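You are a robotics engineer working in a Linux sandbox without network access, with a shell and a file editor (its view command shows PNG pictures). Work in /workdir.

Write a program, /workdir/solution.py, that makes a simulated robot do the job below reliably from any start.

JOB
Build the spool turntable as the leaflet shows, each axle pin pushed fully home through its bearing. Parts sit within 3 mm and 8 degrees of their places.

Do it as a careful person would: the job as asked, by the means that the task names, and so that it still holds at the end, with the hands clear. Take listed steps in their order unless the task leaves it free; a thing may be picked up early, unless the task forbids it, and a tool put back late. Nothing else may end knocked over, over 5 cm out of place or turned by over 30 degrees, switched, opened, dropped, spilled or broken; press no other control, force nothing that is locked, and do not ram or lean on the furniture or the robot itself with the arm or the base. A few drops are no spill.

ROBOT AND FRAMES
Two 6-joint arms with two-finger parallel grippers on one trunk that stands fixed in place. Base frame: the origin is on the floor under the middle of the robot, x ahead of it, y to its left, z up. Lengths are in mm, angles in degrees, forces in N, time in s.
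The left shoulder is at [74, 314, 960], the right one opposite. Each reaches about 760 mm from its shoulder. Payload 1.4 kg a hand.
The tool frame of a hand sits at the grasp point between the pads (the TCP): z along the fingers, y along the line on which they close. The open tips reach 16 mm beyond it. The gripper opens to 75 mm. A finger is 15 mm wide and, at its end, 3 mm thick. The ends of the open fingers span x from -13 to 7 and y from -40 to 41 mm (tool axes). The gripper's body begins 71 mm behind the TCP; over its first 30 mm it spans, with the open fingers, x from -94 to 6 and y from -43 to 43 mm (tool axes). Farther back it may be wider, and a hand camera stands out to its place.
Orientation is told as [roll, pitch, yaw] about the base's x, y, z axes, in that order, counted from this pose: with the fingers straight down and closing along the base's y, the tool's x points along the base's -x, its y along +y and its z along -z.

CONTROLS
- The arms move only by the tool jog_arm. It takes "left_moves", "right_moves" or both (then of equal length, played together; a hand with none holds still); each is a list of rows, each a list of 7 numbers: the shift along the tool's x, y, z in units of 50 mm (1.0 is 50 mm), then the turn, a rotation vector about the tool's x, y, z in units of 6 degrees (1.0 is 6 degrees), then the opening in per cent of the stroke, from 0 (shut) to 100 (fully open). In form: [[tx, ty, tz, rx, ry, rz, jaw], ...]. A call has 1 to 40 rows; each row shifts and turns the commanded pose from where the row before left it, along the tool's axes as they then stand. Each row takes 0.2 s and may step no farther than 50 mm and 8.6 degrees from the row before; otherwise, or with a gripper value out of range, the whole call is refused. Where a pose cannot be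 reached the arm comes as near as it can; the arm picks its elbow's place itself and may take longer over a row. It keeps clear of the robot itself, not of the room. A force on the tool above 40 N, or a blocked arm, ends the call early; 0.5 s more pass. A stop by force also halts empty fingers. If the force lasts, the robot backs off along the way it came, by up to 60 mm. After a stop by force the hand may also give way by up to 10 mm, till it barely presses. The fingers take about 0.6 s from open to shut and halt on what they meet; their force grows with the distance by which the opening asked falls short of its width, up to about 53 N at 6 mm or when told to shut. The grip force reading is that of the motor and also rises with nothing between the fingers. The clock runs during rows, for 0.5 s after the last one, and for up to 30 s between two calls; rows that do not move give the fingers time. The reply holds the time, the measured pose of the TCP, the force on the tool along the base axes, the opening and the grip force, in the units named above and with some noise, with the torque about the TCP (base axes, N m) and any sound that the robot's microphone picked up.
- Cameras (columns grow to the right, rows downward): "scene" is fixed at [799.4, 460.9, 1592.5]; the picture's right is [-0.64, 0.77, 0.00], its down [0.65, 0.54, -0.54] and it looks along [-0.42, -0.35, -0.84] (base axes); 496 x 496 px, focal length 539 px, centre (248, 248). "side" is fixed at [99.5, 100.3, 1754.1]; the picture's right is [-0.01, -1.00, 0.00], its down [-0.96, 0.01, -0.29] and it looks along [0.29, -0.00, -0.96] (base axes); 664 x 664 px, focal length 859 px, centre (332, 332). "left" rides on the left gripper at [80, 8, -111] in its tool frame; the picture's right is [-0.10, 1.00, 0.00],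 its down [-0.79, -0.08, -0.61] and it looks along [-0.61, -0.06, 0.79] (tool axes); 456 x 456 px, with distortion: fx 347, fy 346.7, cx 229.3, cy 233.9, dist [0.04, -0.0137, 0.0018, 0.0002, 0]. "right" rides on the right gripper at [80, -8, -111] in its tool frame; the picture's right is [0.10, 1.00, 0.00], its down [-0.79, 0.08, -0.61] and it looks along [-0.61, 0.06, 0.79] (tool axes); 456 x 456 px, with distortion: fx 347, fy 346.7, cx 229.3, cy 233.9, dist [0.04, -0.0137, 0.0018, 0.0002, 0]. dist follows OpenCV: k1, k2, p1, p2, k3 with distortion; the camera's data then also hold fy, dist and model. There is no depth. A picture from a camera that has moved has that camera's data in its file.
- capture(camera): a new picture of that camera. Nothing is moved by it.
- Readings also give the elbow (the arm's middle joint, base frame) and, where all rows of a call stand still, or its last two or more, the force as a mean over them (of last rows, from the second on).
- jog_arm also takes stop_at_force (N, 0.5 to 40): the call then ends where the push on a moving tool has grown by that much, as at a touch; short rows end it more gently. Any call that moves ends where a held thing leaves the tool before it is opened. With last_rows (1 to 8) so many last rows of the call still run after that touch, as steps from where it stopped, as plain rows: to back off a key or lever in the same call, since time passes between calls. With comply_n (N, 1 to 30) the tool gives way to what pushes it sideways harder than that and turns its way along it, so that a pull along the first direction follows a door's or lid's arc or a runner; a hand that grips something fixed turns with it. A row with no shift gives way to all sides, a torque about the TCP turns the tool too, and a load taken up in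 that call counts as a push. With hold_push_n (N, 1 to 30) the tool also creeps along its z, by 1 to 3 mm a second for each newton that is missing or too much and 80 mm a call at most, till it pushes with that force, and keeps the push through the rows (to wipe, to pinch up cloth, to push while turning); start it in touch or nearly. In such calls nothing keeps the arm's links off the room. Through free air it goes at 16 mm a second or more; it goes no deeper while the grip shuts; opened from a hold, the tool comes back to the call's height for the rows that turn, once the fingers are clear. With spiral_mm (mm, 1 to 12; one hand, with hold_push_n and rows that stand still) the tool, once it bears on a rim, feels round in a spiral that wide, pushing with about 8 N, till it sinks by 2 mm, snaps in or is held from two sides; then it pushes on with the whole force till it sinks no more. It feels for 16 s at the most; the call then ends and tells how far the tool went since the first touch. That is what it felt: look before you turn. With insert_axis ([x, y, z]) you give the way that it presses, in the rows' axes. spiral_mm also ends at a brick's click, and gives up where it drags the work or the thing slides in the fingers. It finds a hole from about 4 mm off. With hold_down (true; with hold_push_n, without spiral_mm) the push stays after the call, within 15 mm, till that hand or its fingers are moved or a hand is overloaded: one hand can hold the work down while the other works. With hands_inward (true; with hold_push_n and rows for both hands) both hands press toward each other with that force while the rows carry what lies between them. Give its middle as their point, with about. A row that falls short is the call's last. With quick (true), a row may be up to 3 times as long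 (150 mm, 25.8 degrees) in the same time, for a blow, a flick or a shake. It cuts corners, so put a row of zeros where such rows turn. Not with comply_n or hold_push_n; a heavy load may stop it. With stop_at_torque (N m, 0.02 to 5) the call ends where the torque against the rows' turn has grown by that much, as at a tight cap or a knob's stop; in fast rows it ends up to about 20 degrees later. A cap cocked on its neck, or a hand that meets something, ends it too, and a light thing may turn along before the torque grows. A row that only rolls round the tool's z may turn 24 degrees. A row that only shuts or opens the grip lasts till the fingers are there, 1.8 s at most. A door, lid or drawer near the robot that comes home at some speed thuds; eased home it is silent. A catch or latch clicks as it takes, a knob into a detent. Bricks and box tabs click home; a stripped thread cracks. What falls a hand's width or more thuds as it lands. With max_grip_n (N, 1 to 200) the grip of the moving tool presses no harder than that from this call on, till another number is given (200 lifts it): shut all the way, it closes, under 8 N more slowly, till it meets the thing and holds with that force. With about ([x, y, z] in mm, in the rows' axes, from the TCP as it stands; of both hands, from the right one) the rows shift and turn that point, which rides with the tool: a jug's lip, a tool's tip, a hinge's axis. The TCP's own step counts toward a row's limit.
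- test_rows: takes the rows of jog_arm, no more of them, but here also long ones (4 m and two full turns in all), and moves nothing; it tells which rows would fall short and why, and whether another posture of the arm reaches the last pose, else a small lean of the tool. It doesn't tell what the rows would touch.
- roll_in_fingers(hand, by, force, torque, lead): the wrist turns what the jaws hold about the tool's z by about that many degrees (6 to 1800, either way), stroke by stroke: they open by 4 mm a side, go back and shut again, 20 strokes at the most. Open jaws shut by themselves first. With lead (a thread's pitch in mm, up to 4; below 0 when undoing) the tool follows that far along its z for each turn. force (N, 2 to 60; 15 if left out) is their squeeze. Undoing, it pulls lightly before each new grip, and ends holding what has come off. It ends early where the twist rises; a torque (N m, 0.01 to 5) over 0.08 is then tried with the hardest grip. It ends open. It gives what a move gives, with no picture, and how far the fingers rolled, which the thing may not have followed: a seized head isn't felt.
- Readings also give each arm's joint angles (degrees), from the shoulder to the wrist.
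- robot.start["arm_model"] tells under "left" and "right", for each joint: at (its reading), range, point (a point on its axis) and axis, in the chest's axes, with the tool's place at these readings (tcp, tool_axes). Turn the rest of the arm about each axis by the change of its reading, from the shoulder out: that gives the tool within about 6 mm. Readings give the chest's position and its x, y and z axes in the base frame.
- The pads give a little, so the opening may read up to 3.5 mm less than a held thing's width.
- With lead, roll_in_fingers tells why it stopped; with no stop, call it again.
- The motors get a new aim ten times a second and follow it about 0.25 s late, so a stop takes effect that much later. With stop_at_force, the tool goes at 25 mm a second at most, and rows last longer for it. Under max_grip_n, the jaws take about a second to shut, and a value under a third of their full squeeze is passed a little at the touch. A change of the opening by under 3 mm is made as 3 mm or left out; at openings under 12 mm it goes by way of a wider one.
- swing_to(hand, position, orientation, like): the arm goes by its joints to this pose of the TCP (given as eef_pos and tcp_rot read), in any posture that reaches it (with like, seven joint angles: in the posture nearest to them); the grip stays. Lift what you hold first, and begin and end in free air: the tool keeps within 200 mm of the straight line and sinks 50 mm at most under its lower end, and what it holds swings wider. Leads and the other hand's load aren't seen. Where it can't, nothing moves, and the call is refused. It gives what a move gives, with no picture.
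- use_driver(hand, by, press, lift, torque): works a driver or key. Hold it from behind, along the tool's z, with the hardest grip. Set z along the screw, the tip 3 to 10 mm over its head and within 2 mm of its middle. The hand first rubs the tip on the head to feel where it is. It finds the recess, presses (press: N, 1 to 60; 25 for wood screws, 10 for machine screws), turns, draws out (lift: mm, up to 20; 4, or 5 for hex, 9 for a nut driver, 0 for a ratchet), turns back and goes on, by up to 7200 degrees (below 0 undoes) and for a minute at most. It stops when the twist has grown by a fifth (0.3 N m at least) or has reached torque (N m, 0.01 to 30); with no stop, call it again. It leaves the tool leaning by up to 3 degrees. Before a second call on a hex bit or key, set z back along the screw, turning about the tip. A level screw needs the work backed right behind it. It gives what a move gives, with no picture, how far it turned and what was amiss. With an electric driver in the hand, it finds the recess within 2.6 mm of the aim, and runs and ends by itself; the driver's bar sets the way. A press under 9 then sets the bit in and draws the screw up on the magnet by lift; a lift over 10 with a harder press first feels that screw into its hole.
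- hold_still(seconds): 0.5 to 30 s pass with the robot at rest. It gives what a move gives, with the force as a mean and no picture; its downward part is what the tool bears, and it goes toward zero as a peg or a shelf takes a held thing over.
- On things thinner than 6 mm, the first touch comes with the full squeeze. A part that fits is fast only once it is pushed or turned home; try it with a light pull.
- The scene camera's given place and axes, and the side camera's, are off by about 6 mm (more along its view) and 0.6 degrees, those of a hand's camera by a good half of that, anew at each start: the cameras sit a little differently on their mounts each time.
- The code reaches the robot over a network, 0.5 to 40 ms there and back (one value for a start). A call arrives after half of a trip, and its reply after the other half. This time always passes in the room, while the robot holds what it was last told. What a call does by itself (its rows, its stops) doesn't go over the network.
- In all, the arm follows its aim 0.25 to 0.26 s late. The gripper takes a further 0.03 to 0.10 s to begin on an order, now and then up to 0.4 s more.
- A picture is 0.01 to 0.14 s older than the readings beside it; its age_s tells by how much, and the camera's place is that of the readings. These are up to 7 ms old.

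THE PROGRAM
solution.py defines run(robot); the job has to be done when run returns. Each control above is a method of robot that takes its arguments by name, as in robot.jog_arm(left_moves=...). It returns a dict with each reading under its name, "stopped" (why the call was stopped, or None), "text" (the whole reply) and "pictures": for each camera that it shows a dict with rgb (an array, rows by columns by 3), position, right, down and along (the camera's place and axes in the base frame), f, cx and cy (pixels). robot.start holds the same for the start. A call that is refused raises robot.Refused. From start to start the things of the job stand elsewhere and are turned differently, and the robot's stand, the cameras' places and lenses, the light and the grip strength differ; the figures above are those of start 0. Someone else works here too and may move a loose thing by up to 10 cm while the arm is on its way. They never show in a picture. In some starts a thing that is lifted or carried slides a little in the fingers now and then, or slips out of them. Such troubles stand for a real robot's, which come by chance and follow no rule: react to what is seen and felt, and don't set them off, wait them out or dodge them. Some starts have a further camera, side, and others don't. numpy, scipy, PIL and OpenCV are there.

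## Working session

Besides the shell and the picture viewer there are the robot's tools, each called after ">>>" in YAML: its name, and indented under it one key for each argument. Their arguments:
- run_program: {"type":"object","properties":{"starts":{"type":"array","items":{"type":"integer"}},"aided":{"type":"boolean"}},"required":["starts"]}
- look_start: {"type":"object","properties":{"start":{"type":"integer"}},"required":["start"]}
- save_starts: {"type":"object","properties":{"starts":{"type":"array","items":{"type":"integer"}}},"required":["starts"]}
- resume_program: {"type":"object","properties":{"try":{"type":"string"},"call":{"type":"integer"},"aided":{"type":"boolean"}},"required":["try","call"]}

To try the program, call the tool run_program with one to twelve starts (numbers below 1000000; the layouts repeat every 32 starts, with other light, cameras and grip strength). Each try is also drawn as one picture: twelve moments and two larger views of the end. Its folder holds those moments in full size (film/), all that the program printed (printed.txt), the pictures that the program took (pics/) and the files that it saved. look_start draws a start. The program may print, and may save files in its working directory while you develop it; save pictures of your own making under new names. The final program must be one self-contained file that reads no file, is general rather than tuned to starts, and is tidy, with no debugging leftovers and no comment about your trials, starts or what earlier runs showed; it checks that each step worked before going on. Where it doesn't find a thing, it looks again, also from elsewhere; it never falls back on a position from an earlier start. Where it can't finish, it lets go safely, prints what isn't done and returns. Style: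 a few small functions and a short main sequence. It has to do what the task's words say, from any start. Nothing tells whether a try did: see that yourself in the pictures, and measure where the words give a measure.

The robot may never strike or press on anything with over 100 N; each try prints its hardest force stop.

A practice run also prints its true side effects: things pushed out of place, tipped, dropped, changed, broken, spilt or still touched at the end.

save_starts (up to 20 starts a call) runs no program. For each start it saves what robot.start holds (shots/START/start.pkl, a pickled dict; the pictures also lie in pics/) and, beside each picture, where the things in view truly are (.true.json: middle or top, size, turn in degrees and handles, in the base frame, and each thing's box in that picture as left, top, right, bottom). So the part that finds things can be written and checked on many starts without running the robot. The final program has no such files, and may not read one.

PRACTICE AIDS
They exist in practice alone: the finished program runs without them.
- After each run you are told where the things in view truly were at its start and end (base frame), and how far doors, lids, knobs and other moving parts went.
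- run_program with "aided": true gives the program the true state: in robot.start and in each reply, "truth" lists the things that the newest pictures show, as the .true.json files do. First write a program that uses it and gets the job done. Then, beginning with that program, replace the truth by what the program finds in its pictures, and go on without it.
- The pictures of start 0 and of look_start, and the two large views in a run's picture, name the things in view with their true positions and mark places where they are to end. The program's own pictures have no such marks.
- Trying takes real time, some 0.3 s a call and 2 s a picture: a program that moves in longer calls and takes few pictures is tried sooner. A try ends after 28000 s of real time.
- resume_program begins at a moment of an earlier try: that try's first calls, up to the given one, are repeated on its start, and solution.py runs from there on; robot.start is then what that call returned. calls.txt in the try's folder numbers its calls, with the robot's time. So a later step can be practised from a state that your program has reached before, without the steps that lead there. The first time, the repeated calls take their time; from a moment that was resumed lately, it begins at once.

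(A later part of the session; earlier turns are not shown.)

View /tmp/m4024.png

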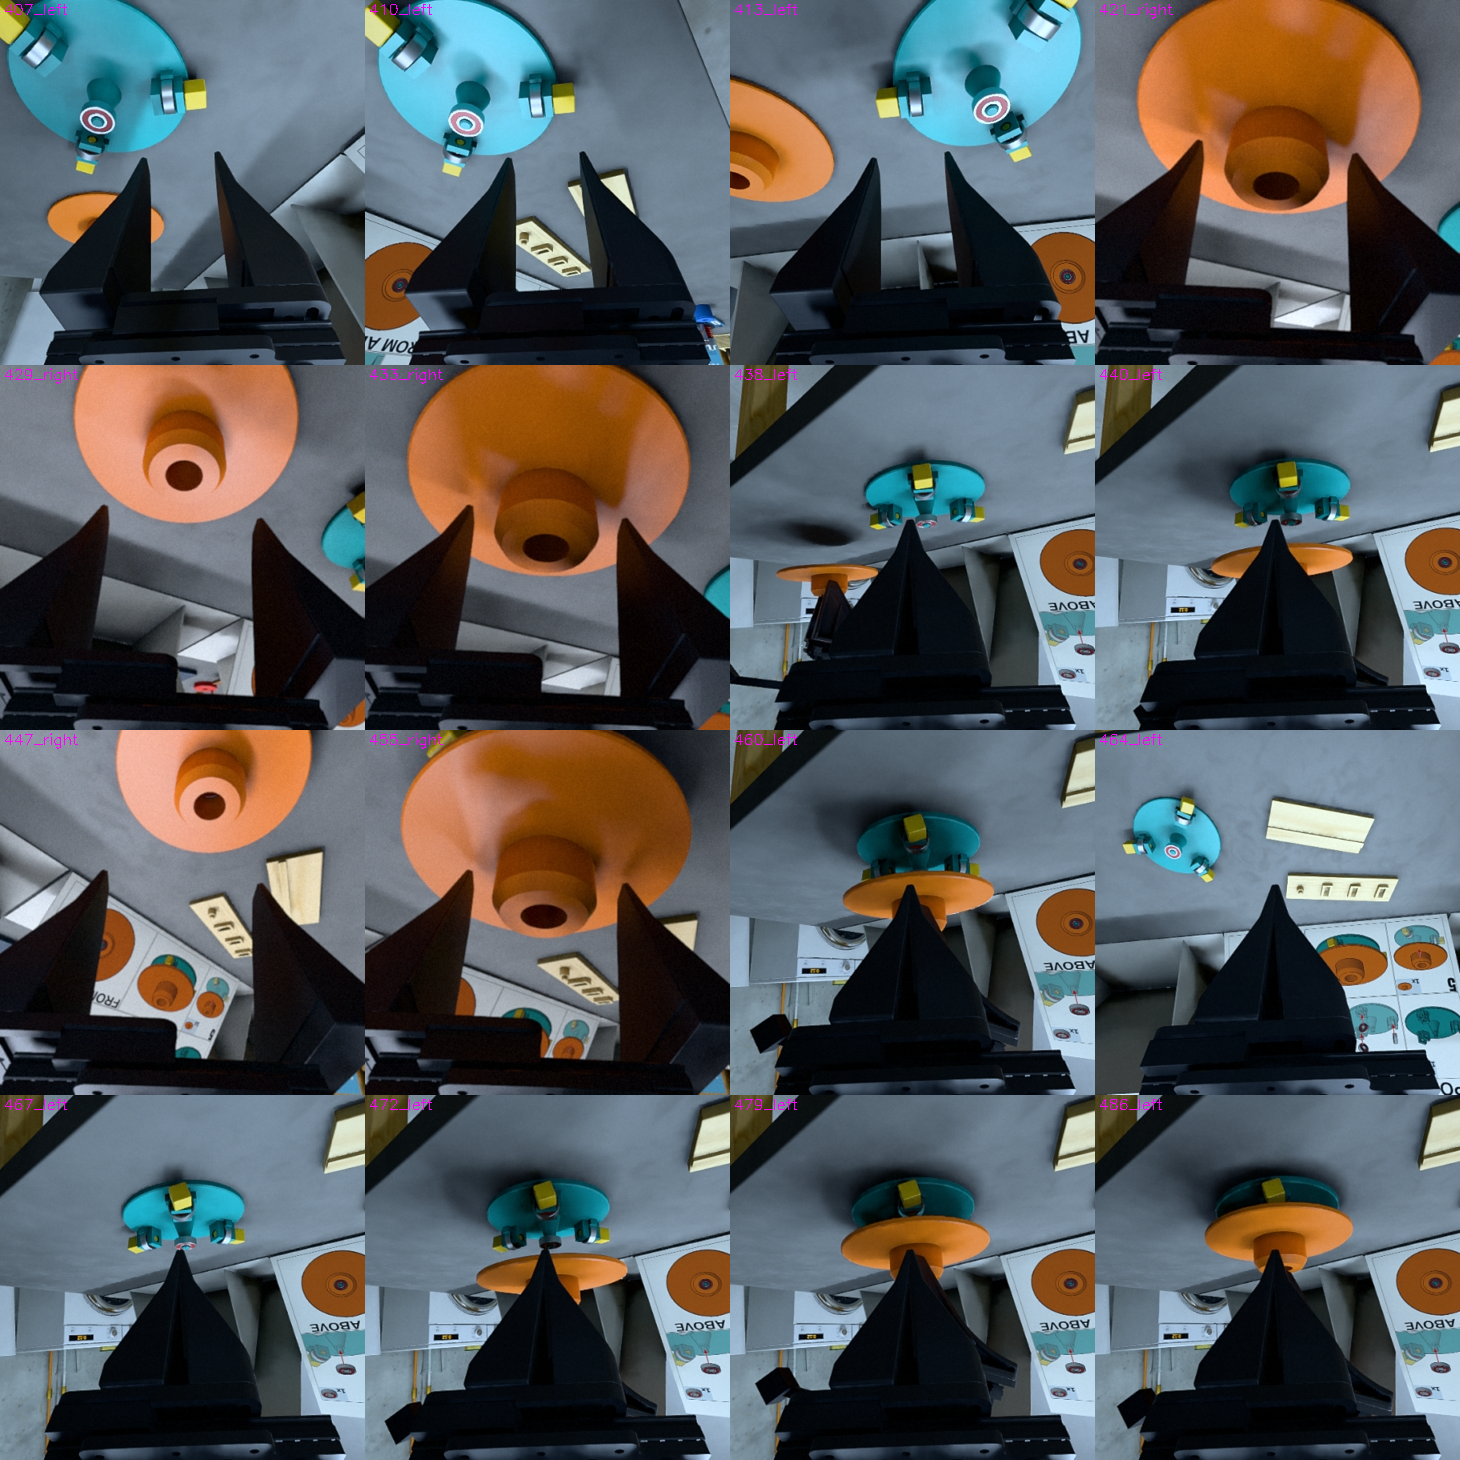

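```bash
cd /workdir && cat src/d_arm.py src/e_hands.py
```

```text
# ---------------------------------------------------------------- arms

JOINTS = [0, 1, 3, 4, 5, 6]
FRICTION = np.array([0.4, 1.4, 0.85, 0.7, 0.55, 0.5])    # how far each joint trails its command
SCATTER = np.array([0.25, 0.14, 0.16, 0.16, 0.11, 0.11])  # how exactly each joint can be set
STEADY_ELBOW = 52                                         # a straighter arm is slow to come to rest
TRUNK_FRONT, TRUNK_TOP = 200, 882                         # the camera has to stay before the trunk or above it


class Arm:
    """One arm: its kinematics, and moves that make up for the friction in its joints."""

    reply = None    # the newest readings, of both arms

    def __init__(self, robot, side):
        model, chest = robot.start["arm_model"][side], robot.start["chest position"]
        self.robot, self.side, Arm.reply = robot, side, robot.start
        self.zero, self.limits = np.array(model["at"])[JOINTS], np.array(model["range"])[JOINTS]
        self.pivots, self.axes = np.array(model["point"])[JOINTS] + chest, np.array(model["axis"])[JOINTS]
        self.axes /= norm(self.axes, axis=1, keepdims=True)
        axes = Rotation.from_matrix(np.transpose(model["tool_axes"])).as_matrix()
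        self.tool = frame(axes, np.add(model["tcp"], chest))
        self.tilt = np.eye(3)    # how the tool is truly tilted from where it is read
        self.aim, self.jaw = self.joints, 100.0
        self.bias, self.band = np.zeros(6), FRICTION.copy()

    @property
    def pose(self):
        turn = Rotation.from_euler("xyz", self.reply[self.side + "_tcp_rot"], degrees=True).as_matrix()
        return frame(self.tilt @ turn, self.reply[self.side + "_eef_pos"]) @ pitched(180)

    @property
    def joints(self):
        return self.solve(self.pose, np.array(self.reply[self.side + "_joint angles"])[JOINTS])[0]

    @property
    def width(self):
        return self.reply[self.side + "_gripper_width"]

    def facing(self, place):
        """The heading from the shoulder to a place."""
        return direction(np.subtract(place[:2], self.pivots[0, :2]))

    def distance(self, place):
        return norm(np.subtract(place[:2], self.pivots[0, :2]))

    def forward(self, joints):
        """The tool pose at these joint angles, and its Jacobian in the tool's axes."""
        pose, axes, pivots = np.eye(4), [], []
        for axis, pivot, angle in zip(self.axes, self.pivots, np.radians(joints - self.zero)):
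            axes.append(pose[:3, :3] @ axis)
            pivots.append(apply(pose, pivot))
            turn = cv2.Rodrigues(axis * angle)[0]
            pose = pose @ frame(turn, pivot - turn @ pivot)
        pose = pose @ self.tool
        shifts = np.radians(np.cross(axes, pose[:3, 3] - pivots))
        return pose, np.c_[shifts @ pose[:3, :3], axes @ pose[:3, :3]].T

    def as_read(self, pose):
        return frame(self.tilt.T @ pose[:3, :3], pose[:3, 3])

    def solve(self, goal, joints, margin=0.0):
        """The joint angles that come nearest to the goal, and whether they reach it."""
        low, high = self.limits[:, 0] + margin, self.limits[:, 1] - margin
        high[2] -= 2 * margin
        for _ in range(40):
            pose, jacobian = self.forward(joints)
            error = untwist(inv(pose) @ self.as_read(goal))
            if norm(error) < 0.005:
                return joints, True
            step = np.linalg.solve(jacobian.T @ jacobian + 0.01 * np.eye(6), jacobian.T @ error)
            joints = np.clip(joints + step / max(1, abs(step).max() / 20), low, high)
        return joints, False

    def ease(self, *goals):
        """How well the arm reaches all these poses: 0 not at all, 1 with the elbow well bent."""
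        bend = STEADY_ELBOW
        for goal in goals:
            joints, reached = self.solve(goal, np.array([-self.facing(goal[:3, 3]), 30, 100, 30, 90, 0]), 5)
            camera = apply(self.as_read(goal), CAMERA)
            if not reached or (camera[0] < TRUNK_FRONT and camera[2] < TRUNK_TOP):
                return 0
            bend = min(bend, joints[2])
        return bend / STEADY_ELBOW

    def send(self, aims, **options):
        """Commands these joint angles in turn, a row each where the step allows it."""
        rows = []
        for aim in aims:
            step = untwist(inv(self.forward(self.aim)[0]) @ self.forward(aim)[0])
            count = int(max(norm(step[:3]) / 48, norm(step[3:]) / 8.4)) + 1
            turn = twist(step / count)[:3, :3]
            for i in range(count):
                shift = step[:3] / count @ np.linalg.matrix_power(turn, i)
                rows.append([float(v) for v in (*shift / 50, *step[3:] / count / 6, self.jaw)])
            self.aim = aim
        for i in range(0, len(rows), 40):
            Arm.reply = self.robot.jog_arm(**{self.side + "_moves": rows[i:i + 40]}, **options)
            if self.reply["stopped"] or "out of reach" in self.reply["text"]:
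                self.aim = self.joints
                raise Trouble(self.reply["stopped"] or f"the {self.side} arm fell short")

    def drive(self, path, learn=(0, 0)):
        """Follows a path of joint angles, leading each moving joint by its friction."""
        steps = np.diff(path, axis=0)
        leads = np.sign(steps) * (np.ptp(path, axis=0) > 0.05) * self.band
        rest = 9 if path[:, 2].min() < STEADY_ELBOW - 8 else 1
        aims = [path[0] + 0.8 * leads[0], *(path[1:] + leads), *[path[-1] + leads[-1]] * 3, *[path[-1]] * rest]
        self.send(aims + self.bias)
        short = np.clip(path[-1] - self.joints, -1.5, 1.5) * (leads[-1] != 0)
        self.bias = np.clip(self.bias + learn[0] * short, -2.5, 2.5)
        self.band = np.clip(self.band + learn[1] * short * np.sign(leads[-1]), 0.5 * FRICTION, 1.6 * FRICTION)

    def move(self, *goals, pace=30.0, touching=False):
        """Goes through the goals in straight lines, about `pace` mm a row, and eases into each."""
        path, start = [self.joints], self.pose
        for goal in goals:
            step = untwist(inv(start) @ goal)
            count = int(max(norm(step[:3]), 5 * norm(step[3:])) / pace) + 3
            for share in np.sin(np.linspace(-0.3, 0.5, count + 1)[1:] * np.pi):
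                joints, reached = self.solve(start @ twist(step * (share + 0.809) / 1.809), path[-1], 2.5)
                path.append(joints)
            if not reached:
                raise Trouble(f"the {self.side} hand cannot reach {goal[:3, 3].round()}")
            start = goal
        self.drive(np.array(path), (0, 0) if touching else (0.7, 0.05))

    def nudge(self, goal, point, tolerance):
        """Brings `point` (a pose in the tool) to where `goal` puts it, with few joints; tells if it got there."""
        for _ in range(6):
            joints = self.joints
            there = self.forward(joints)[0] @ point
            error = untwist(inv(there) @ self.as_read(goal) @ point) / tolerance
            if abs(error).max() < 1:
                return True
            effect = np.transpose([untwist(inv(there) @ self.forward(joints + unit)[0] @ point) / tolerance
                                   for unit in np.eye(6)])
            plans = []
            for used in np.array(list(product((0, 1), repeat=6))[1:]):
                step = np.linalg.lstsq(effect * used, error, rcond=None)[0] * used
                plans.append((norm(effect @ step - error) ** 2 + norm(effect * used * SCATTER) ** 2, step))
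            step = min(plans, key=lambda plan: plan[0])[1]
            self.drive(joints + np.outer([0, 0.5, 0.85, 1], step), (0.35, 0.25))
        return False

    def grip(self, width, force=200):
        """Sets the opening (mm) and returns the width at which the fingers halt."""
        self.jaw = min(100.0, width / 0.75)
        self.send([self.aim] * (7 if width == 0 else 3), max_grip_n=force)
        return self.width


# ---------------------------------------------------------------- seeing hands

TIP = np.array([4, 0, 14.5])    # the end of the fingers, in the tool's axes
LIFT = 60                       # how far over its work a hand travels
LEANS = (15, 20, 25, 30, 35, 40, 44)
PARKS = {"left": ((270, 380, 960), 0, 5), "right": ((270, -380, 960), 0, 5)}
VANTAGES = {"left": [((320, 220, 1000), 0, 10), ((350, 40, 1000), -20, 15), ((440, 180, 980), 0, 18),
                     ((250, 200, 1000), -10, 0), ((400, 330, 990), 0, 12), ((430, -40, 980), -20, 30)],
            "right": [((340, -190, 1000), 8, 10), ((390, -60, 990), 15, 18), ((270, -150, 1000), 10, 0),
                      ((420, -300, 990), 0, 14), ((300, -40, 1000), 25, 8)]}


def pinch(ahead, up, lean, heading=0):
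    """The tool pose that has the ends of the fingers so far ahead of the origin and above it."""
    return at(yaw=heading) @ hand((ahead, 0, up), 0, lean) @ at(*-TIP)


class Hand(Arm):
    """An arm with its camera. Its readings are off by some degrees, so it keeps its own map of the parts."""

    def __init__(self, robot, side):
        super().__init__(robot, side)
        self.mount = self.held = self.taken = self.origin = self.edge = None
        self.known, self.missing = {}, {*HOLDERS, PLATTER}
        self.focus = np.eye(4)     # the pose in the tool that is steered: the held part, or the thing to be gripped
        self.bridge = np.eye(4)    # from the other hand's map to this one's

    def look(self):
        picture = self.robot.capture(camera=self.side)["pictures"][self.side]
        if self.mount is None:
            self.mount = camera_mount(picture, self.as_read(self.pose), self.width)
        view = View(picture, self.pose @ self.mount)
        view.free[365:] = 0
        view.hide(finger_shape(round(self.width)).hulls, self.pose)
        if self.held:
            self.check_held(view)
        return view

    def check_held(self, view):
        """Follows the held part as it sits, or slides, between the fingers."""
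        if self.width < 3:
            raise Trouble(f"the {self.held.name} has slipped out")
        spread = (1, 0.01, 1, 0.01, 3, 0.01)
        pose, quality = view.fit(self.held, self.pose @ self.taken, spread)
        if self.pose[2, 3] > TABLE + 75:
            down = -self.pose[2, :3] * (1, 0, 1)
            slides = [at(*down * drop) @ self.taken @ pitched(turn)
                      for drop, turn in product(range(-6, 10, 3), (-14, 0, 14))]
            slid, merit = best_of(view.fit(self.held, self.pose @ slide, spread) for slide in slides)
            if merit > max(0.5, quality + 0.17):
                pose, self.taken = slid, inv(self.pose) @ slid
        self.focus = inv(self.pose) @ pose
        view.hide(self.held.hulls, pose)

    def level(self, view, pose):
        """Sets the map upright by a part that stands on the table, and gives that part's pose anew."""
        if pose[2, 2] < 0.982:    # the part itself leans
            return pose
        turn = twist([0, 0, 0, *np.degrees(np.cross(pose[:3, 2], (0, 0, 1)))])
        righting = at(*self.pose[:3, 3]) @ turn @ at(*-self.pose[:3, 3])
        self.tilt, view.pose = turn[:3, :3] @ self.tilt, righting @ view.pose
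        return righting @ pose

    def locate(self, shape):
        """Finds in a new picture a part that is about where it was last seen."""
        view = self.look()
        pose, quality = (follow if shape in SMALL else track)(view, shape, self.known[shape])
        if quality < (0.3 if shape in SMALL else 0.5):
            self.missing.add(shape)
            raise Trouble(f"the {shape.name} is not where it was")
        standing = shape in HOLDERS or (shape is PLATTER and pose[2, 3] < TABLE + 18 and pose[2, 2] > 0.99)
        self.known[shape] = self.level(view, pose) if standing else pose
        return view

    def survey(self, *shapes):
        """Looks over the table, from one place after another, till none of these large parts is missing."""
        for vantage in VANTAGES[self.side] * 2:
            wanted = [shape for shape in shapes if shape in self.missing]
            if not wanted:
                return
            self.travel(hand(*vantage))
            view = self.look()
            for shape in wanted:
                pose = discover(view, shape)
                if pose is not None:
                    self.note(shape, self.level(view, pose))
                    if shape is BOARD:
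                        self.edge = table_edge(view, shape, self.known[shape])
        raise Trouble(f"the {wanted[0].name} is not to be seen")

    def note(self, shape, pose):
        """Enters a part in the map; the base keeps the order of its forks."""
        if shape is BASE and shape in self.known:
            pose = pose @ at(yaw=120 * round(direction((inv(pose) @ self.known[BASE])[:3, 0]) / 120))
        self.known[shape] = pose
        self.missing.discard(shape)

    def link(self, other):
        """Ties the two maps together at the base, which both hands have just seen."""
        turn = direction((inv(self.known[BASE]) @ other.known[BASE])[:3, 0])
        self.bridge = self.known[BASE] @ at(yaw=120 * round(turn / 120)) @ inv(other.known[BASE])
        other.bridge = inv(self.bridge)

    def adopt(self, other, shape):
        self.known[shape] = self.bridge @ other.known[shape]

    def rise(self):
        height = min(LIFT, TABLE + 100 - self.pose[2, 3])
        if height > 25:
            self.move(raised(self.pose, height), pace=15)

    def travel(self, goal):
        """Goes over the parts to a goal; a wide turn of the wrist is taken by way of its middle."""
        self.rise()
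        turns = [wrap(direction(end[:3, 1]) - 90 - self.facing(end[:3, 3])) for end in (self.pose, goal)]
        middle = (self.pose + goal)[:3, 3] / 2
        between = [hand(middle, self.facing(middle), 15)] if np.ptp(turns) > 165 else []
        self.move(*between, goal, pace=25 if self.held else 40)

    def park(self):
        self.travel(hand(*PARKS[self.side]))

    def choose(self, options, tools):
        """The first of the options whose tool poses the arm reaches best, also from above."""
        best = 0, None
        for option in options:
            ease = self.ease(*(raised(tool, height) for tool in tools(option) for height in (LIFT, 0)))
            best = max(best, (ease, option), key=lambda pair: pair[0])
            if ease == 1:
                break
        if not best[0]:
            raise Trouble(f"the {self.side} hand cannot reach its work")
        return best[1]

    def space(self, spot):
        """How far a spot is from the large parts and their loads."""
        return min(loaded(shape).distance(apply(inv(self.known[shape]), [spot])) for shape in (*HOLDERS, PLATTER))

    def room(self, tool, width):
        """How far the hand, in this pose and with this opening, stays from the large parts and their loads."""
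        body, gaps = hand_shape(round(width)), []
        for shape in (*HOLDERS, PLATTER):
            pose, load = inv(tool) @ self.known[shape], loaded(shape)
            gaps += [body.distance(apply(pose, load.points)), load.distance(apply(inv(pose), body.points))]
        return min(gaps)

    def goal(self, shape, site):
        """The tool pose that puts the focus at a site of a part."""
        return self.known[shape] @ site @ inv(self.focus)

    def miss(self, shape, site):
        """Where the focus stands in the axes of that site."""
        return untwist(inv(self.known[shape] @ site) @ self.pose @ self.focus)

    def come_over(self, shape, site):
        """Travels to above a site of a part, and looks at the part from there."""
        for _ in range(3):
            goal = self.goal(shape, site)
            self.travel(raised(goal, LIFT))
            view = self.locate(shape)
            if norm((self.goal(shape, site) - goal)[:3, 3]) < 30:
                return view
        raise Trouble(f"the {shape.name} does not stay in its place")

    def steer(self, shape, site, tolerance, above=8):
        """Moves till the picture shows the focus at the site, within a tolerance in the site's axes."""
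        self.move(raised(self.goal(shape, site), above), pace=12)
        self.locate(shape)
        first, stalls = self.known[shape], 0
        for patience in (1, 1, 1, 1, 1.3, 1.3, 1.6, 1.6, 2, 2):
            miss = self.miss(shape, site)
            if (abs(miss) < patience * np.array(tolerance)).all():
                return
            if norm(miss[:3]) > 25 or norm((self.known[shape] - first)[:3, 3]) > 8 or stalls > 2:
                break
            if norm(miss[:3]) > 4:
                self.move(self.goal(shape, site), pace=4)
            stalls += not self.nudge(self.goal(shape, site), self.focus, 0.75 * np.array(tolerance))
            self.locate(shape)
        raise Trouble(f"the {self.side} hand did not get into line with the {shape.name}")

    def approach(self, shape, site, grips, opening, tolerance):
        """Brings the open fingers to a site, in the first of the grips that suits the arm."""
        self.focus = inv(self.choose(grips, lambda grip: [self.known[shape] @ site @ grip]))
        self.grip(opening)
        self.come_over(shape, site)
        self.steer(shape, site, tolerance)

    def check_grip(self, least, most):
        """Opens the fingers again unless what they have met is of this width."""
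        if not least < self.width < most:
            self.grip(min(75, most + 15))
            raise Trouble(f"the {self.side} hand missed its grip")

    def hold(self, part, pose):
        """Notes that the part, seen at this pose, now sits squarely between the fingers."""
        seen = inv(self.pose) @ pose
        across = seen[:3, abs(seen[1, :3]).argmax()]
        square = twist([0, 0, 0, *np.degrees(np.cross(across, (0, np.sign(across[1]), 0)))])
        self.held, self.origin = part, self.pose
        self.focus = self.taken = frame((square @ seen)[:3, :3], seen[:3, 3] * (1, 0, 1))

    def let_go(self, opening):
        self.grip(opening)
        self.held = None

    def collect(self):
        """Feels whether the held part is still there, and rises from the work."""
        if self.held and self.grip(0) < 3:
            self.held = None
        self.rise()

    def retire(self):
        """Sets down what the hand still holds where it came from, and gets out of the way."""
        with suppress(Trouble):
            self.collect()
            if self.held:
                self.travel(raised(self.origin, LIFT))
                self.move(raised(self.origin, 3), pace=8, touching=True)
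        with suppress(Trouble):
            if self.held:
                self.let_go(self.width + 20)
            self.park()
```

```bash
cd /workdir && cat mk.sh && ls dev && cat dev/m7.py dev/m9.py 2>/dev/null; cat dev/mend.py; cat dev/sub.py; grep -n "Seat\|SEATS\|STOCK\|POST" src/b_shapes.py src/c_vision.py; grep -n "def seen_in" -A28 src/c_vision.py
```

```text
#!/bin/bash
cat src/[a-g]_*.py dev/trace.py dev/drop.py dev/$1.py > solution.py && python3 -c "import ast;ast.parse(open('solution.py').read())"
a2.py
a4.py
a4b.py
a5.py
basegrip.py
basegrip2.py
bundle.py
cal_base.py
cal_base2.py
cal_fing.py
cal_rest.py
cal_rest2.py
drop.py
ds.py
dv.py
e1.py
e2.py
e3.py
e4.py
e5.py
e6.py
e7.py
edge.py
hist.py
hs.py
lib0.py
lib1.py
m1.py
m2.py
m3.py
m4.py
m5.py
m6.py
m7.py
m8.py
m9.py
mend.py
mont.py
nudges.py
pins.py
plot.py
reach.py
rolls.py
rolls2.py
show.sh
sub.py
sumry.py
t1.py
t10.py
t11.py
t12.py
t13.py
t14.py
t15.py
t16.py
t17.py
t18.py
t19.py
t2.py
t3.py
t4.py
t5.py
t6.py
t7.py
t8.py
t9.py
t9b.py
trace.py
tru.py
verify.py
vis.py
w1.py
w2.py
w3.py
w4.py
w5.py
w6.py
w7.py
w8.py
x1.py
x2.py
zoom.py
# full pipeline with drops injected at lift-off: PLAN = {part: which grips (0-based) get dropped}
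PLAN={WHEEL:[0,2],PIN:[1],BEARING:[0]}
_run=run
hook(globals(),'attempt',None,lambda step,l,r: (checkpoint(l,r),say('==',step.__name__,round(l.reply['clock']))))
COUNT={}
def _ho(r,l,part,pose):
    if sys._getframe(2).f_code.co_name!='fetch': return
    k=COUNT[part]=COUNT.get(part,-1)+1
    if k in PLAN.get(part,()): DROP['at']=RNG.uniform(.3,1)
hook(Hand,'hold',_ho)
def run(robot):
    global RNG
    robot=Spy(robot); RNG=np.random.default_rng(int(abs(robot.start['left_wrist_force'][0]*10+robot.start['left_eef_pos'][0]*10)))
    try:
        _run(robot)
        robot.capture(camera='scene'); say('END',LOG[-2][1]['clock'])
    except Exception:
        import traceback; say('CRASH',traceback.format_exc()); raise
    finally: save()
# full pipeline; the base is dropped in mid-turn, and the maps are put off as if things had been moved
_run=run
hook(globals(),'attempt',None,lambda step,l,r: (checkpoint(l,r),say('==',step.__name__,round(l.reply['clock'])),HANDS.__setitem__(slice(None),[l,r])))
COUNT={}; HANDS=[]
def _cg(r,h,least,most):
    if (least,most)!=(4,20): return
    k=COUNT['lift']=COUNT.get('lift',-1)+1
    if k in PLAN['lift']: DROP.update(at=RNG.uniform(.3,.75),base=True)
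hook(Hand,'check_grip',_cg)
hook(Arm,'grip',None,lambda *a: DROP.update(base=False,at=None))
def _co(h,shape,site):
    k=COUNT[shape]=COUNT.get(shape,-1)+1
    if k not in PLAN.get(shape,()): return
    for _ in range(20):
        d=at(yaw=RNG.uniform(0,360))[:3,0]*RNG.uniform(60,100)
        if h.ease(raised(at(*d)@h.goal(shape,site),LIFT))>.7:
            for g in HANDS:
                if shape in g.known: g.known[shape]=at(*d)@g.known[shape]
            say('INJECTED SHIFT of',shape.name,h.side,d.round()); return
hook(Hand,'come_over',None,_co)
def run(robot):
    global RNG,PLAN
    robot=Spy(robot); RNG=np.random.default_rng(int(abs(robot.start['left_wrist_force'][0]*10+robot.start['left_eef_pos'][0]*10)))
    PLAN={'lift':[RNG.integers(1,3)],BASE:[0,RNG.integers(3,12),RNG.integers(14,30)],STAND:[RNG.integers(0,4)],BOARD:[RNG.integers(0,3)],PLATTER:[0]}
    try:
        _run(robot)
        robot.capture(camera='scene'); say('END',LOG[-2][1]['clock'])
    except Exception:
        import traceback; say('CRASH',traceback.format_exc()); raise
    finally: save()
import sys,glob,re,pickle
sys.path.insert(0,'dev'); from rolls import *
for d in sorted(glob.glob(f'runs/{sys.argv[1]}*')):
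    L=pickle.load(open(d+'/log.pkl','rb')); out=[]
    for l in open(d+'/trace.txt'):
        m=re.match(r'\[(\d+)\] +seen_in pin \[(.*)\] p(\d)',l)
        if m: e=[float(x) for x in m[2].split()]; out.append(('|' if m[3]=='0' else '')+f'{-e[0]:.1f}/{e[3]:.0f}')
        if '= squeeze_pin' in l: out[-1]+='Z'
        if '= square_pin' in l: out[-1]+='Q'
        if '= shift_base' in l and out: out.append('SHIFT')
        if '== fit_bearing' in l: out.append('BRG')
        if 'PRINT' in l: out.append('<'+l.strip()[:90].replace('PRINT Trying again: ','')+'>')
    T=L[-1][1]['truth']; b=np.array(next(t for t in T if 'teal' in t['name'])['centre'])
    print(d[5:],' '.join(out),'END',[(roll(t),round(float(np.hypot(*(t['centre']-b)[:2])),1)) for t in T if 'axle' in t['name']])
def sub(p,*pairs):
    s=open(p).read()
    for a,b in pairs:
        assert s.count(a)==1,(p,a,s.count(a))
        s=s.replace(a,b)
    open(p,'w').write(s)
def between(p,a,b,new):
    s=open(p).read(); i=s.index(a); j=s.index(b,i) if b else len(s)
    open(p,'w').write(s[:i]+new+s[j:])
src/b_shapes.py:103:class Seat:
src/b_shapes.py:121:    return assembly(holder, tuple(seat for seat in SEATS if seat.holder is holder and seat.filled))
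src/b_shapes.py:140:STOCK = [*(Seat(STAND, WHEEL, slot) for slot in SLOTS), Seat(STAND, BEARING, PEDESTAL),
src/b_shapes.py:141:         *(Seat(BOARD, PIN, at(x, -10, 15, 90)) for x in (46, -46, 0))]
src/b_shapes.py:142:WHEEL_SEATS = [Seat(BASE, WHEEL, fork @ at(yaw=90)) for fork in FORKS]
src/b_shapes.py:143:PIN_SEATS = [Seat(BASE, PIN, fork @ at(17, 0, 0, 180)) for fork in FORKS]
src/b_shapes.py:144:POST = Seat(BASE, BEARING, at(z=31.5))
src/b_shapes.py:145:SEATS = [*STOCK, *WHEEL_SEATS, *PIN_SEATS, POST]
src/c_vision.py:160:            for seat in STOCK if seat.holder is shape]
191:def seen_in(view, seat, holder):
192-    """The shift and turn of a part from its seat, or None if it is not there; `holder` is its holder's pose."""
193-    home, pin = holder @ seat.pose, seat.part is PIN
194-    starts = [twist([-gap, 0, 0, roll, 0, 0]) for gap in range(0, 18, 2) for roll in (-22, 0, 22)] if pin else [at()]
195-    spread = (2, 0.5, 0.5, 10, 1, 1) if pin else (1.5, 1.5, 1.5, 2, 2, 2)
196-    pose, quality = best_of(view.fit(seat.shape, home @ start, spread, (3, 2, 1.5)) for start in starts)
197-    miss = untwist(inv(home) @ pose)
198-    if pin:
199-        return miss if quality > 0.45 and view.share("yellow", pose, box(*[(-3, 0, 3)] * 3)) > 0.6 else None
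200-    empty = seat.part is WHEEL and view.share(seat.holder.colour, home, box((-4, 0, 4), (-1, 1), (7,))) > 0.5
201-    return miss if quality > 0.52 and norm(miss[:3]) < 3 and not empty else None
202-
203-
204-def colour_shown(view, part, pose):
205-    """The share of a pin, or of a bearing's seal, that shows its colour."""
206-    if part is PIN:
207-        return view.share(part.colour, pose, box(range(-4, 26, 2), (-2, 2), (-2, 2)))
208-    return max(view.share(part.colour, pose @ face, lathe([(7.7, 0)])) for face, _ in part.rings[::3])
209-
210-
211-def fit_loose(view, part, guess):
212-    """The pose of a loose small part, and a merit made up of its edges and its colour."""
213-    pose, quality = view.fit(part, guess, (5, 5, 5, 3, 3, 6), WIDE)
214-    return pose, 0.7 * quality + 0.3 * colour_shown(view, part, pose), part
215-
216-
217-def follow(view, part, guess, inertia=0.015):
218-    """The pose of a loose small part within some 15 mm of the guess, and its merit. Each mm aside costs `inertia`."""
219-    pose = guess
```

```bash
cd /workdir && cat dev/drop.py dev/trace.py dev/m8.py dev/m5.py dev/m6.py; cat dev/show.sh; sed -n 1,30p src/a_geometry.py; sed -n 135,190p src/c_vision.py
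```

```text
# dev: lets the held part go in mid-move, as a slip would
DROP={'at':None}
_send=Arm.send
def send(self,aims,**o):
    if DROP['at'] is None or not (getattr(self,'held',None) or DROP.get('base')) or o or len(aims)<7: return _send(self,aims,**o)
    if DROP.get('skip',0)>0: DROP['skip']-=1; return _send(self,aims,**o)
    k=max(3,int((len(aims)-5)*DROP['at'])); DROP['at']=None
    real=self.robot; jaw=min(100,(self.width+9)/.75)
    class R:
        def jog_arm(s,**kw):
            (key,rows),=kw.items()
            for r in rows[-2:]: r[6]=jaw
            return real.jog_arm(**{key:rows})
    self.robot=R()
    try: _send(self,aims[:k+2][:38])
    finally: self.robot=real
    _send(self,[self.aim]*4); say('INJECTED DROP of',getattr(self.held,'name','base'),'at',self.pose[:3,3].round())
    raise Trouble('injected drop')
Arm.send=send
import pickle, time, os
np.set_printoptions(suppress=True,linewidth=200,precision=2)
import sys
QS=[]; LOG=[]; VIEWS=[]; SPY=[]
class Spy:
    def __init__(s,r): s._r=r; s.start=r.start; s.Refused=r.Refused; s.n=0; s.truth=r.start.get('truth'); LOG.append(('start',dict(r.start),None)); SPY.append(s)
    def __getattr__(s,name):
        f=getattr(s._r,name)
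        def g(**k):
            rep=f(**k); s.n+=1; LOG.append(('cap' if name=='capture' else name,dict(rep),k))
            if rep.get('truth'): s.truth=rep['truth']
            if rep.get('stopped'): say('   STOPPED',name,rep['stopped'])
            return rep
        return g
_log=open('trace.txt','w')
import builtins
def say(*a): builtins.print(f'[{SPY[0].n}]',*a,file=_log,flush=True)
def thing(tr,n): return [t for t in tr if t['name']==n]
def overlay(view,items,scale=2):
    m=cv2.resize((255*(view.image[:380,:,::-1].clip(0,255)/255.)**.75).astype(np.uint8),None,fx=scale,fy=scale,interpolation=cv2.INTER_CUBIC)
    for k,(shape,T,q) in enumerate(items):
        i=shape.visible(apply(inv(T),view.pose[:3,3]))
        if not len(i): continue
        px=view.project(T,shape.points[i]); fr=sample(view.free,px[None])[0]
        for u,f in zip((px+.5)*scale-.5,fr):
            if abs(u).max()<5000 and (f>.99 or shape.radius<40): cv2.circle(m,(int(u[0]*16),int(u[1]*16)),7,(255,0,255) if shape.radius>40 else (255,0,0),-1,cv2.LINE_AA,4)
        cv2.putText(m,f'{shape.name} {q:.2f}',(3,m.shape[0]-30-22*k),0,.7,(0,255,0),2)
    cv2.putText(m,f'call {view.n}',(3,m.shape[0]-6),0,.7,(0,255,0),2)
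    return m
def flush():
    os.makedirs('ov',exist_ok=True)
    if VIEWS:
        v=VIEWS[-1]; cv2.imwrite(f'ov/{v.n:04d}.jpg',overlay(v,v.items)); v.image=v.hue=v.saturation=v.free=v.dark=None
def save():
    flush()
    pickle.dump(LOG,open('log.pkl','wb')); pickle.dump([(v.n,v.pose,v.tool,v.width,[(s.name,T,q) for s,T,q in v.items]) for v in VIEWS],open('fits.pkl','wb'))
def hook(owner,name,after=None,before=None):
    f=owner[name] if isinstance(owner,dict) else getattr(owner,name)
    def g(*a,**k):
        if before: before(*a,**k)
        try: r=f(*a,**k)
        except Trouble as e:
            if not hasattr(e,'said'): e.said=1; say('TROUBLE in',name,':',e)
            raise
        if after: after(r,*a,**k)
        return r
    if isinstance(owner,dict): owner[name]=g
    else: setattr(owner,name,g)
def pose6(T): return np.r_[T[:3,3],Rotation.from_matrix(T[:3,:3]).as_euler('xyz',degrees=True)].round(1)
if 'Hand' in globals():
    def _v(r,v,*a): v.items=[]; v.n=SPY[0].n; v.last=None
    hook(View,'__init__',_v)
    def _f(r,v,shape,*a,**k): v.last=(shape,*r); QS.append(r[1])
    hook(View,'fit',_f)
    def _l(r,h): r.tool=h.pose; r.width=h.width; flush(); VIEWS.append(r)
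    hook(Hand,'look',_l)
    def _t(r,v,shape,guess,*a,**k): v.items.append((loaded(shape),*r)); say(f'  track {shape.name} q{r[1]:.2f}',pose6(r[0]),'moved',untwist(inv(guess)@r[0]).round(1))
    hook(globals(),'track',_t)
    def _d(r,v,shape,*a):
        say('  discover',shape.name,None if r is None else pose6(r))
        if r is not None: v.items.append((shape,r,v.last[2]))
    hook(globals(),'discover',_d)
    def _h(r,h,v):
        q=QS[0]; v.items.append((h.held,h.pose@h.focus,q)); say(f'  held {h.held.name} q{QS[0]:.2f}/{max(QS):.2f}',pose6(pitched(180)@h.focus),'w',h.width)
    hook(Hand,'check_held',_h,lambda *a: QS.clear())
    hook(Arm,'grip',lambda r,h,w,*a: say(f'  grip {h.side} {w:.0f} -> {r}',h.reply[h.side+'_gripper_force']))
    hook(Arm,'nudge',lambda r,h,g,p,t: say('  nudged to',untwist(inv(h.pose@p)@g@p).round(1)),lambda h,g,p,t: say('  nudge from',untwist(inv(h.pose@p)@g@p).round(1)))
    hook(Hand,'steer',lambda r,h,s,site,*a,**k: say('  steered',h.miss(s,site).round(1),'lean',round(np.degrees(np.arccos(-h.pose[2,2]))),'j3',round(h.joints[2])))
    hook(Hand,'let_go',None,lambda h,w: say('  letgo',h.held.name,h.reply[h.side+'_wrist_force']))
    def _m(r,h,s,site):
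        if h.held and sys._getframe(2).f_code.co_name!='steer': say('  miss',r.round(1))
    hook(Hand,'miss',_m)
    def _o(r,*a): say('  offset',r.round(1),'true',true_offset())
    hook(globals(),'offset',_o)
    def _s(r,v,s,b):
        if s.part is not PIN: v.items.append(v.last)
        say(f'  seen_in {s.part.name} {r if r is None else r.round(1)} p{PIN_SEATS.index(s) if s in PIN_SEATS else ''} q{max(QS[-27 if s.part is PIN else -1:]):.2f}')
    hook(globals(),'seen_in',_s)
    def _fo(r,v,shape,guess,*a):
        if sys._getframe(2).f_code.co_name=='locate': v.items.append((shape,*r)); say(f'  follow {shape.name} m{r[1]:.2f}',pose6(r[0]),'moved',untwist(inv(guess)@r[0]).round(1))
    hook(globals(),'follow',_fo)
    def _st(r,l,part,place,aside,least):
        say('  strays',place.round(),aside,[(s.name[:4],round(m,2),*pose6(p)[[0,1,2,5]].round().tolist()) for p,m,s in r])
        VIEWS[-1].items+=[(s,p,m) for p,m,s in r]
    hook(globals(),'strays',_st)
    hook(globals(),'find_stray',lambda r,*a: tr('axle' if r is PIN else 'skate'))
    hook(globals(),'stray_grip',lambda r,l,p,s: say('  stray_grip lean',round(np.degrees(np.arccos(-(l.known[s]@r[0])[2,2]))),'head',round(direction((l.known[s]@r[0])[:3,1])-90),'w',round(r[1]),r[2],'room',round(l.room(raised(l.known[s]@r[0],4),r[1]+10),1)))
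    hook(globals(),'lay_down',lambda r,l,p: say('  laid',pose6(l.pose@l.focus),'tool',pose6(l.pose@pitched(180))))
    for _n in ('shift_base','fetch','recover','lay_down','squeeze_pin','square_pin','lower','take_platter','watch_base'):
        if _n in globals(): hook(globals(),_n,None,lambda *a,_n=_n,**k: say('=',_n,[getattr(x,'name',getattr(x,'side',np.round(x,0) if isinstance(x,(float,np.ndarray)) and np.size(x)<4 else '')) for x in a]))
    def print(*a): say('PRINT',*a)
def true_offset():
    T=SPY[0].truth or []; b=thing(T,'teal turntable base')
    if not b: return None
    b=np.array(b[0]['centre']); c=[np.array(t['centre'])-b-(0,0,26 if 'plat' in t['name'] else 13.5) for t in T if 'platter' in t['name'] or ('skate' in t['name'] and t['tilt']<45)]
    c=[x for x in c if norm(x[:2])<40]
    return max(c,key=lambda x:x[2]) if c else None
def checkpoint(*hands):
    sh={S.name:S for S in (BASE,STAND,BOARD,PLATTER,PIN,WHEEL,BEARING)}
    st=[{k:(({s.name:T for s,T in v.items()} if k=='known' else [s.name for s in v] if k=='missing' else getattr(v,'name',v))) for k,v in h.__dict__.items() if k not in('robot','reply')} for h in hands]
    pickle.dump((st,[s.filled for s in SEATS]),open(f'state_{SPY[0].n}.pkl','wb')); say('CHECKPOINT')
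def restore(robot,blob):
    sh={S.name:S for S in (BASE,STAND,BOARD,PLATTER,PIN,WHEEL,BEARING)}; out=[]
    sts,fl=pickle.loads(blob)
    for s,f in zip(SEATS,fl): s.filled=f
    for st in sts:
        h=Hand.__new__(Hand); h.__dict__.update(st); h.known={sh[k]:T for k,T in st['known'].items()}; h.held=sh.get(h.held); h.missing={sh[k] for k in st['missing']}; h.robot=robot; Arm.reply=robot.start; out.append(h)
    return out
def tr(*names): say('truth',[(t['name'][:6],t['centre'],t['yaw'],t['tilt']) for t in SPY[0].truth or [] if any(n in t['name'] for n in names)])

HUNTS=[]
def _fs(l,part,start):
    if len(HUNTS)>=2: raise RuntimeError('dev: hunts used up')
_find=find_stray
def find_stray(*a):
    _fs(*a)
    try: return _find(*a)
    except Trouble as e:
        if 'not to be seen' in str(e): HUNTS.append(1)
        raise
# experiment: which grip on the base's cone holds at a large lean
TRIALS=[(-.4,21.2),(2,21),(4.5,21),(1,24.5),(3.5,24.5),(1.5,31),(2,17)]
def run(robot):
    robot=Spy(robot)
    try:
        left,right=Hand(robot,'left'),Hand(robot,'right')
        find_parts(left,right); right.park()
        for k in range(21):
            ahead,up=TRIALS[k%7]
            try:
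                site=facing_site(left,BASE)@at(yaw=(-45,0,40)[k//7])
                grip=left.choose([pinch(ahead,up,lean) for lean in (33,37,40)],lambda g:[left.known[BASE]@site@g])
                left.approach(BASE,site,[grip],34,(2,2,2,2,2,5)); miss=left.miss(BASE,site)
                w=left.grip(0,25); start,in_hand=left.known[BASE],inv(left.pose)@left.known[BASE]
                turn=20*(-1)**k
                way=[start@at(0,0,h,turn*s)@inv(in_hand) for s,h in ((0,14),(.5,14),(1,14),(1,1))]
                try: left.move(*way,pace=14); out='ok'
                except Trouble as e: out='SLIP' if 'left the tool' in str(e) else str(e)
                w2=left.width; left.known[BASE]=left.pose@in_hand; guess=left.known[BASE]
                left.grip(34); left.rise(); left.locate(BASE)
                say('RESULT',k%7,ahead,up,out,w,w2,'miss',miss[:3].round(1),'moved',untwist(inv(guess@site)@left.known[BASE]@site)[[0,1,5]].round(),'j3',round(left.joints[2]))
            except Trouble as e:
                say('RESULT',k%7,ahead,up,'trouble',e); left.grip(40); find_parts(left,right)
        left.park()
    except Exception:
        import traceback; say('CRASH',traceback.format_exc()); raise
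    finally: flush()
# full pipeline with injected drops of the platter (first carry) and of the base (a carry with wheels in it)
_run=run
hook(globals(),'attempt',None,lambda step,l,r: (checkpoint(l,r),say('==',step.__name__,round(l.reply['clock']))))
COUNT={}
def _tp(r,l,rt):
    k=COUNT['p']=COUNT.get('p',-1)+1
    if k==0: COUNT['armed']=1
hook(globals(),'take_platter',_tp)
def _wb(r,l):
    if COUNT.pop('armed',0): DROP['at']=RNG.uniform(.1,1)
hook(globals(),'watch_base',_wb)
def run(robot):
    global RNG
    robot=Spy(robot); RNG=np.random.default_rng(int(abs(robot.start['left_wrist_force'][0]*10+robot.start['left_eef_pos'][0]*10)))
    try:
        _run(robot)
        robot.capture(camera='scene'); say('END',LOG[-2][1]['clock'])
    except Exception:
        import traceback; say('CRASH',traceback.format_exc()); raise
    finally: save()
# full pipeline with injected drops of the platter (first carry) and of the base (a carry with wheels in it)
_run=run
hook(globals(),'attempt',None,lambda step,l,r: (checkpoint(l,r),say('==',step.__name__,round(l.reply['clock']))))
COUNT={}
def _tp(r,l,rt):
    k=COUNT['p']=COUNT.get('p',-1)+1
    if k==0: COUNT['armed']=1
hook(globals(),'take_platter',_tp)
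def _wb(r,l):
    if COUNT.pop('armed',0): DROP['at']=RNG.uniform(.6,1); DROP['skip']=int(RNG.uniform()<.3)
hook(globals(),'watch_base',_wb)
def run(robot):
    global RNG
    robot=Spy(robot); RNG=np.random.default_rng(int(abs(robot.start['left_wrist_force'][0]*10+robot.start['left_eef_pos'][0]*10)))
    try:
        _run(robot)
        robot.capture(camera='scene'); say('END',LOG[-2][1]['clock'])
    except Exception:
        import traceback; say('CRASH',traceback.format_exc()); raise
    finally: save()
#!/bin/bash
# run from to [filter-out]
awk -v a=$2 -v b=$3 '{n=substr($1,2)+0; if(n>=a&&n<=b)print}' runs/$1/trace.txt | grep -v "${4:-XXXX}" | sed 's/  */ /g; s/\[ /[/g; s/ \]/]/g; s/\. / /g' | cut -c1-150
"""Builds the spool turntable: three upright bearings, three axle pins, the centre bearing, the platter.

Every part is found by fitting its edges in the pictures of the hand cameras, and each hand is steered
by what it sees. Lengths are in mm, angles in degrees, poses are 4x4 matrices.
"""
from contextlib import suppress
from functools import lru_cache
from itertools import product

import cv2
import numpy as np
from numpy.linalg import inv, norm
from scipy.spatial import ConvexHull
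from scipy.spatial.transform import Rotation

TABLE = 730.0


class Trouble(Exception):
    """A step did not work out."""


# ---------------------------------------------------------------- poses

def frame(rotation, place):
    pose = np.eye(4)
    pose[:3, :3], pose[:3, 3] = rotation, place
    return pose




def track(view, shape, guess, reach=40):
    """The pose of a large part that lies within `reach` mm of the guess, and how well it fits."""
    turn = 5 if shape.symmetry > 1 else 0.01

    def best(starts):
        return best_of(view.fit(loaded(shape), pose, (10, 10, 5, 1.5, 1.5, turn), WIDE) for pose in starts)

    roughs = [view.search(shape, raised(guess, rise), reach)[1] for rise in (0, -7, 7, -14, 14)]
    roughs = [view.fit(shape, pose, (10, 10, 4, 1.5, 1.5, turn), (14, 10, 7, 5, 3), outline=True)[0] for pose in roughs]
    pose, quality = best([guess, *roughs])
    for _ in range(3):
        ray = 0.05 * (pose - view.pose)[:3, 3]
        others = [at(yaw=-6), at(yaw=6)] if shape is BASE else [at(3), at(-3), at(0, 4), at(0, -4)]
        other, merit = best([at(*ray) @ pose, at(*-ray) @ pose] + [pose @ other for other in others])
        if merit < quality + 0.02:
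            break
        pose, quality = other, merit
    return pose, quality


def load_seen(view, shape, pose):
    """How well each small part fits the picture at its place on this holder."""
    return [view.fit(seat.shape, pose @ seat.pose, (1, 1, 1, 1, 1, 1), (2, 1.5))[1]
            for seat in STOCK if seat.holder is shape]


def discover(view, shape):
    """The pose of a large part that stands anywhere in plain view, however turned, or None."""
    holder, ray = shape in (STAND, BOARD), view.pose[:3, :3] @ (0, -0.3, 1)
    table = at(*view.pose[:3, 3] + ray * (TABLE - view.pose[2, 3]) / ray[2])
    score, pose = view.search(shape, table, 400, range(0, 180, 6) if holder else (0,))
    if score < 0.55:
        return None
    pose = view.fit(shape, view.search(shape, pose, 20)[1], (8, 8, 10, 2, 2, 5), (8, 6, 4, 3), outline=True)[0]
    fits = [view.fit(shape, pose @ at(yaw=turn), (4, 4, 6, 2, 2, 2), (3, 2, 1.5))
            for turn in range(0, shape.symmetry, 180 if holder else 5)]
    merits = [quality + sum(load_seen(view, shape, turned)) / 3 for turned, quality in fits]
    pose, quality = view.fit(shape, fits[np.argmax(merits)][0], (10, 10, 10, 3, 3, 5))
    if quality < 0.52 or view.search(shape, pose, 3)[0] < (0.85 if shape is PLATTER else 0.68):
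        return None
    if holder:
        return pose if np.ptp(merits) > 0.1 and max(load_seen(view, shape, pose)) > 0.6 else None
    return pose if pose[0, 3] < 690 else None    # farther off stands the leaflet with its drawings


def table_edge(view, shape, pose):
    """How far toward the robot the table is seen to go on from a part that stands on it."""
    xs = apply(pose, shape.points)[:, 0].min() - np.arange(10, 200, 2)
    pixels = view.project(at(0, *pose[1:3, 3]), box(xs, range(-150, 151, 10), (0,)))
    shades = sample(view.image.max(2), pixels.reshape(len(xs), -1, 2))
    grey = np.median(shades[0])
    return np.median(xs[(abs(shades - grey) >= 0.3 * grey).argmax(0)])
```

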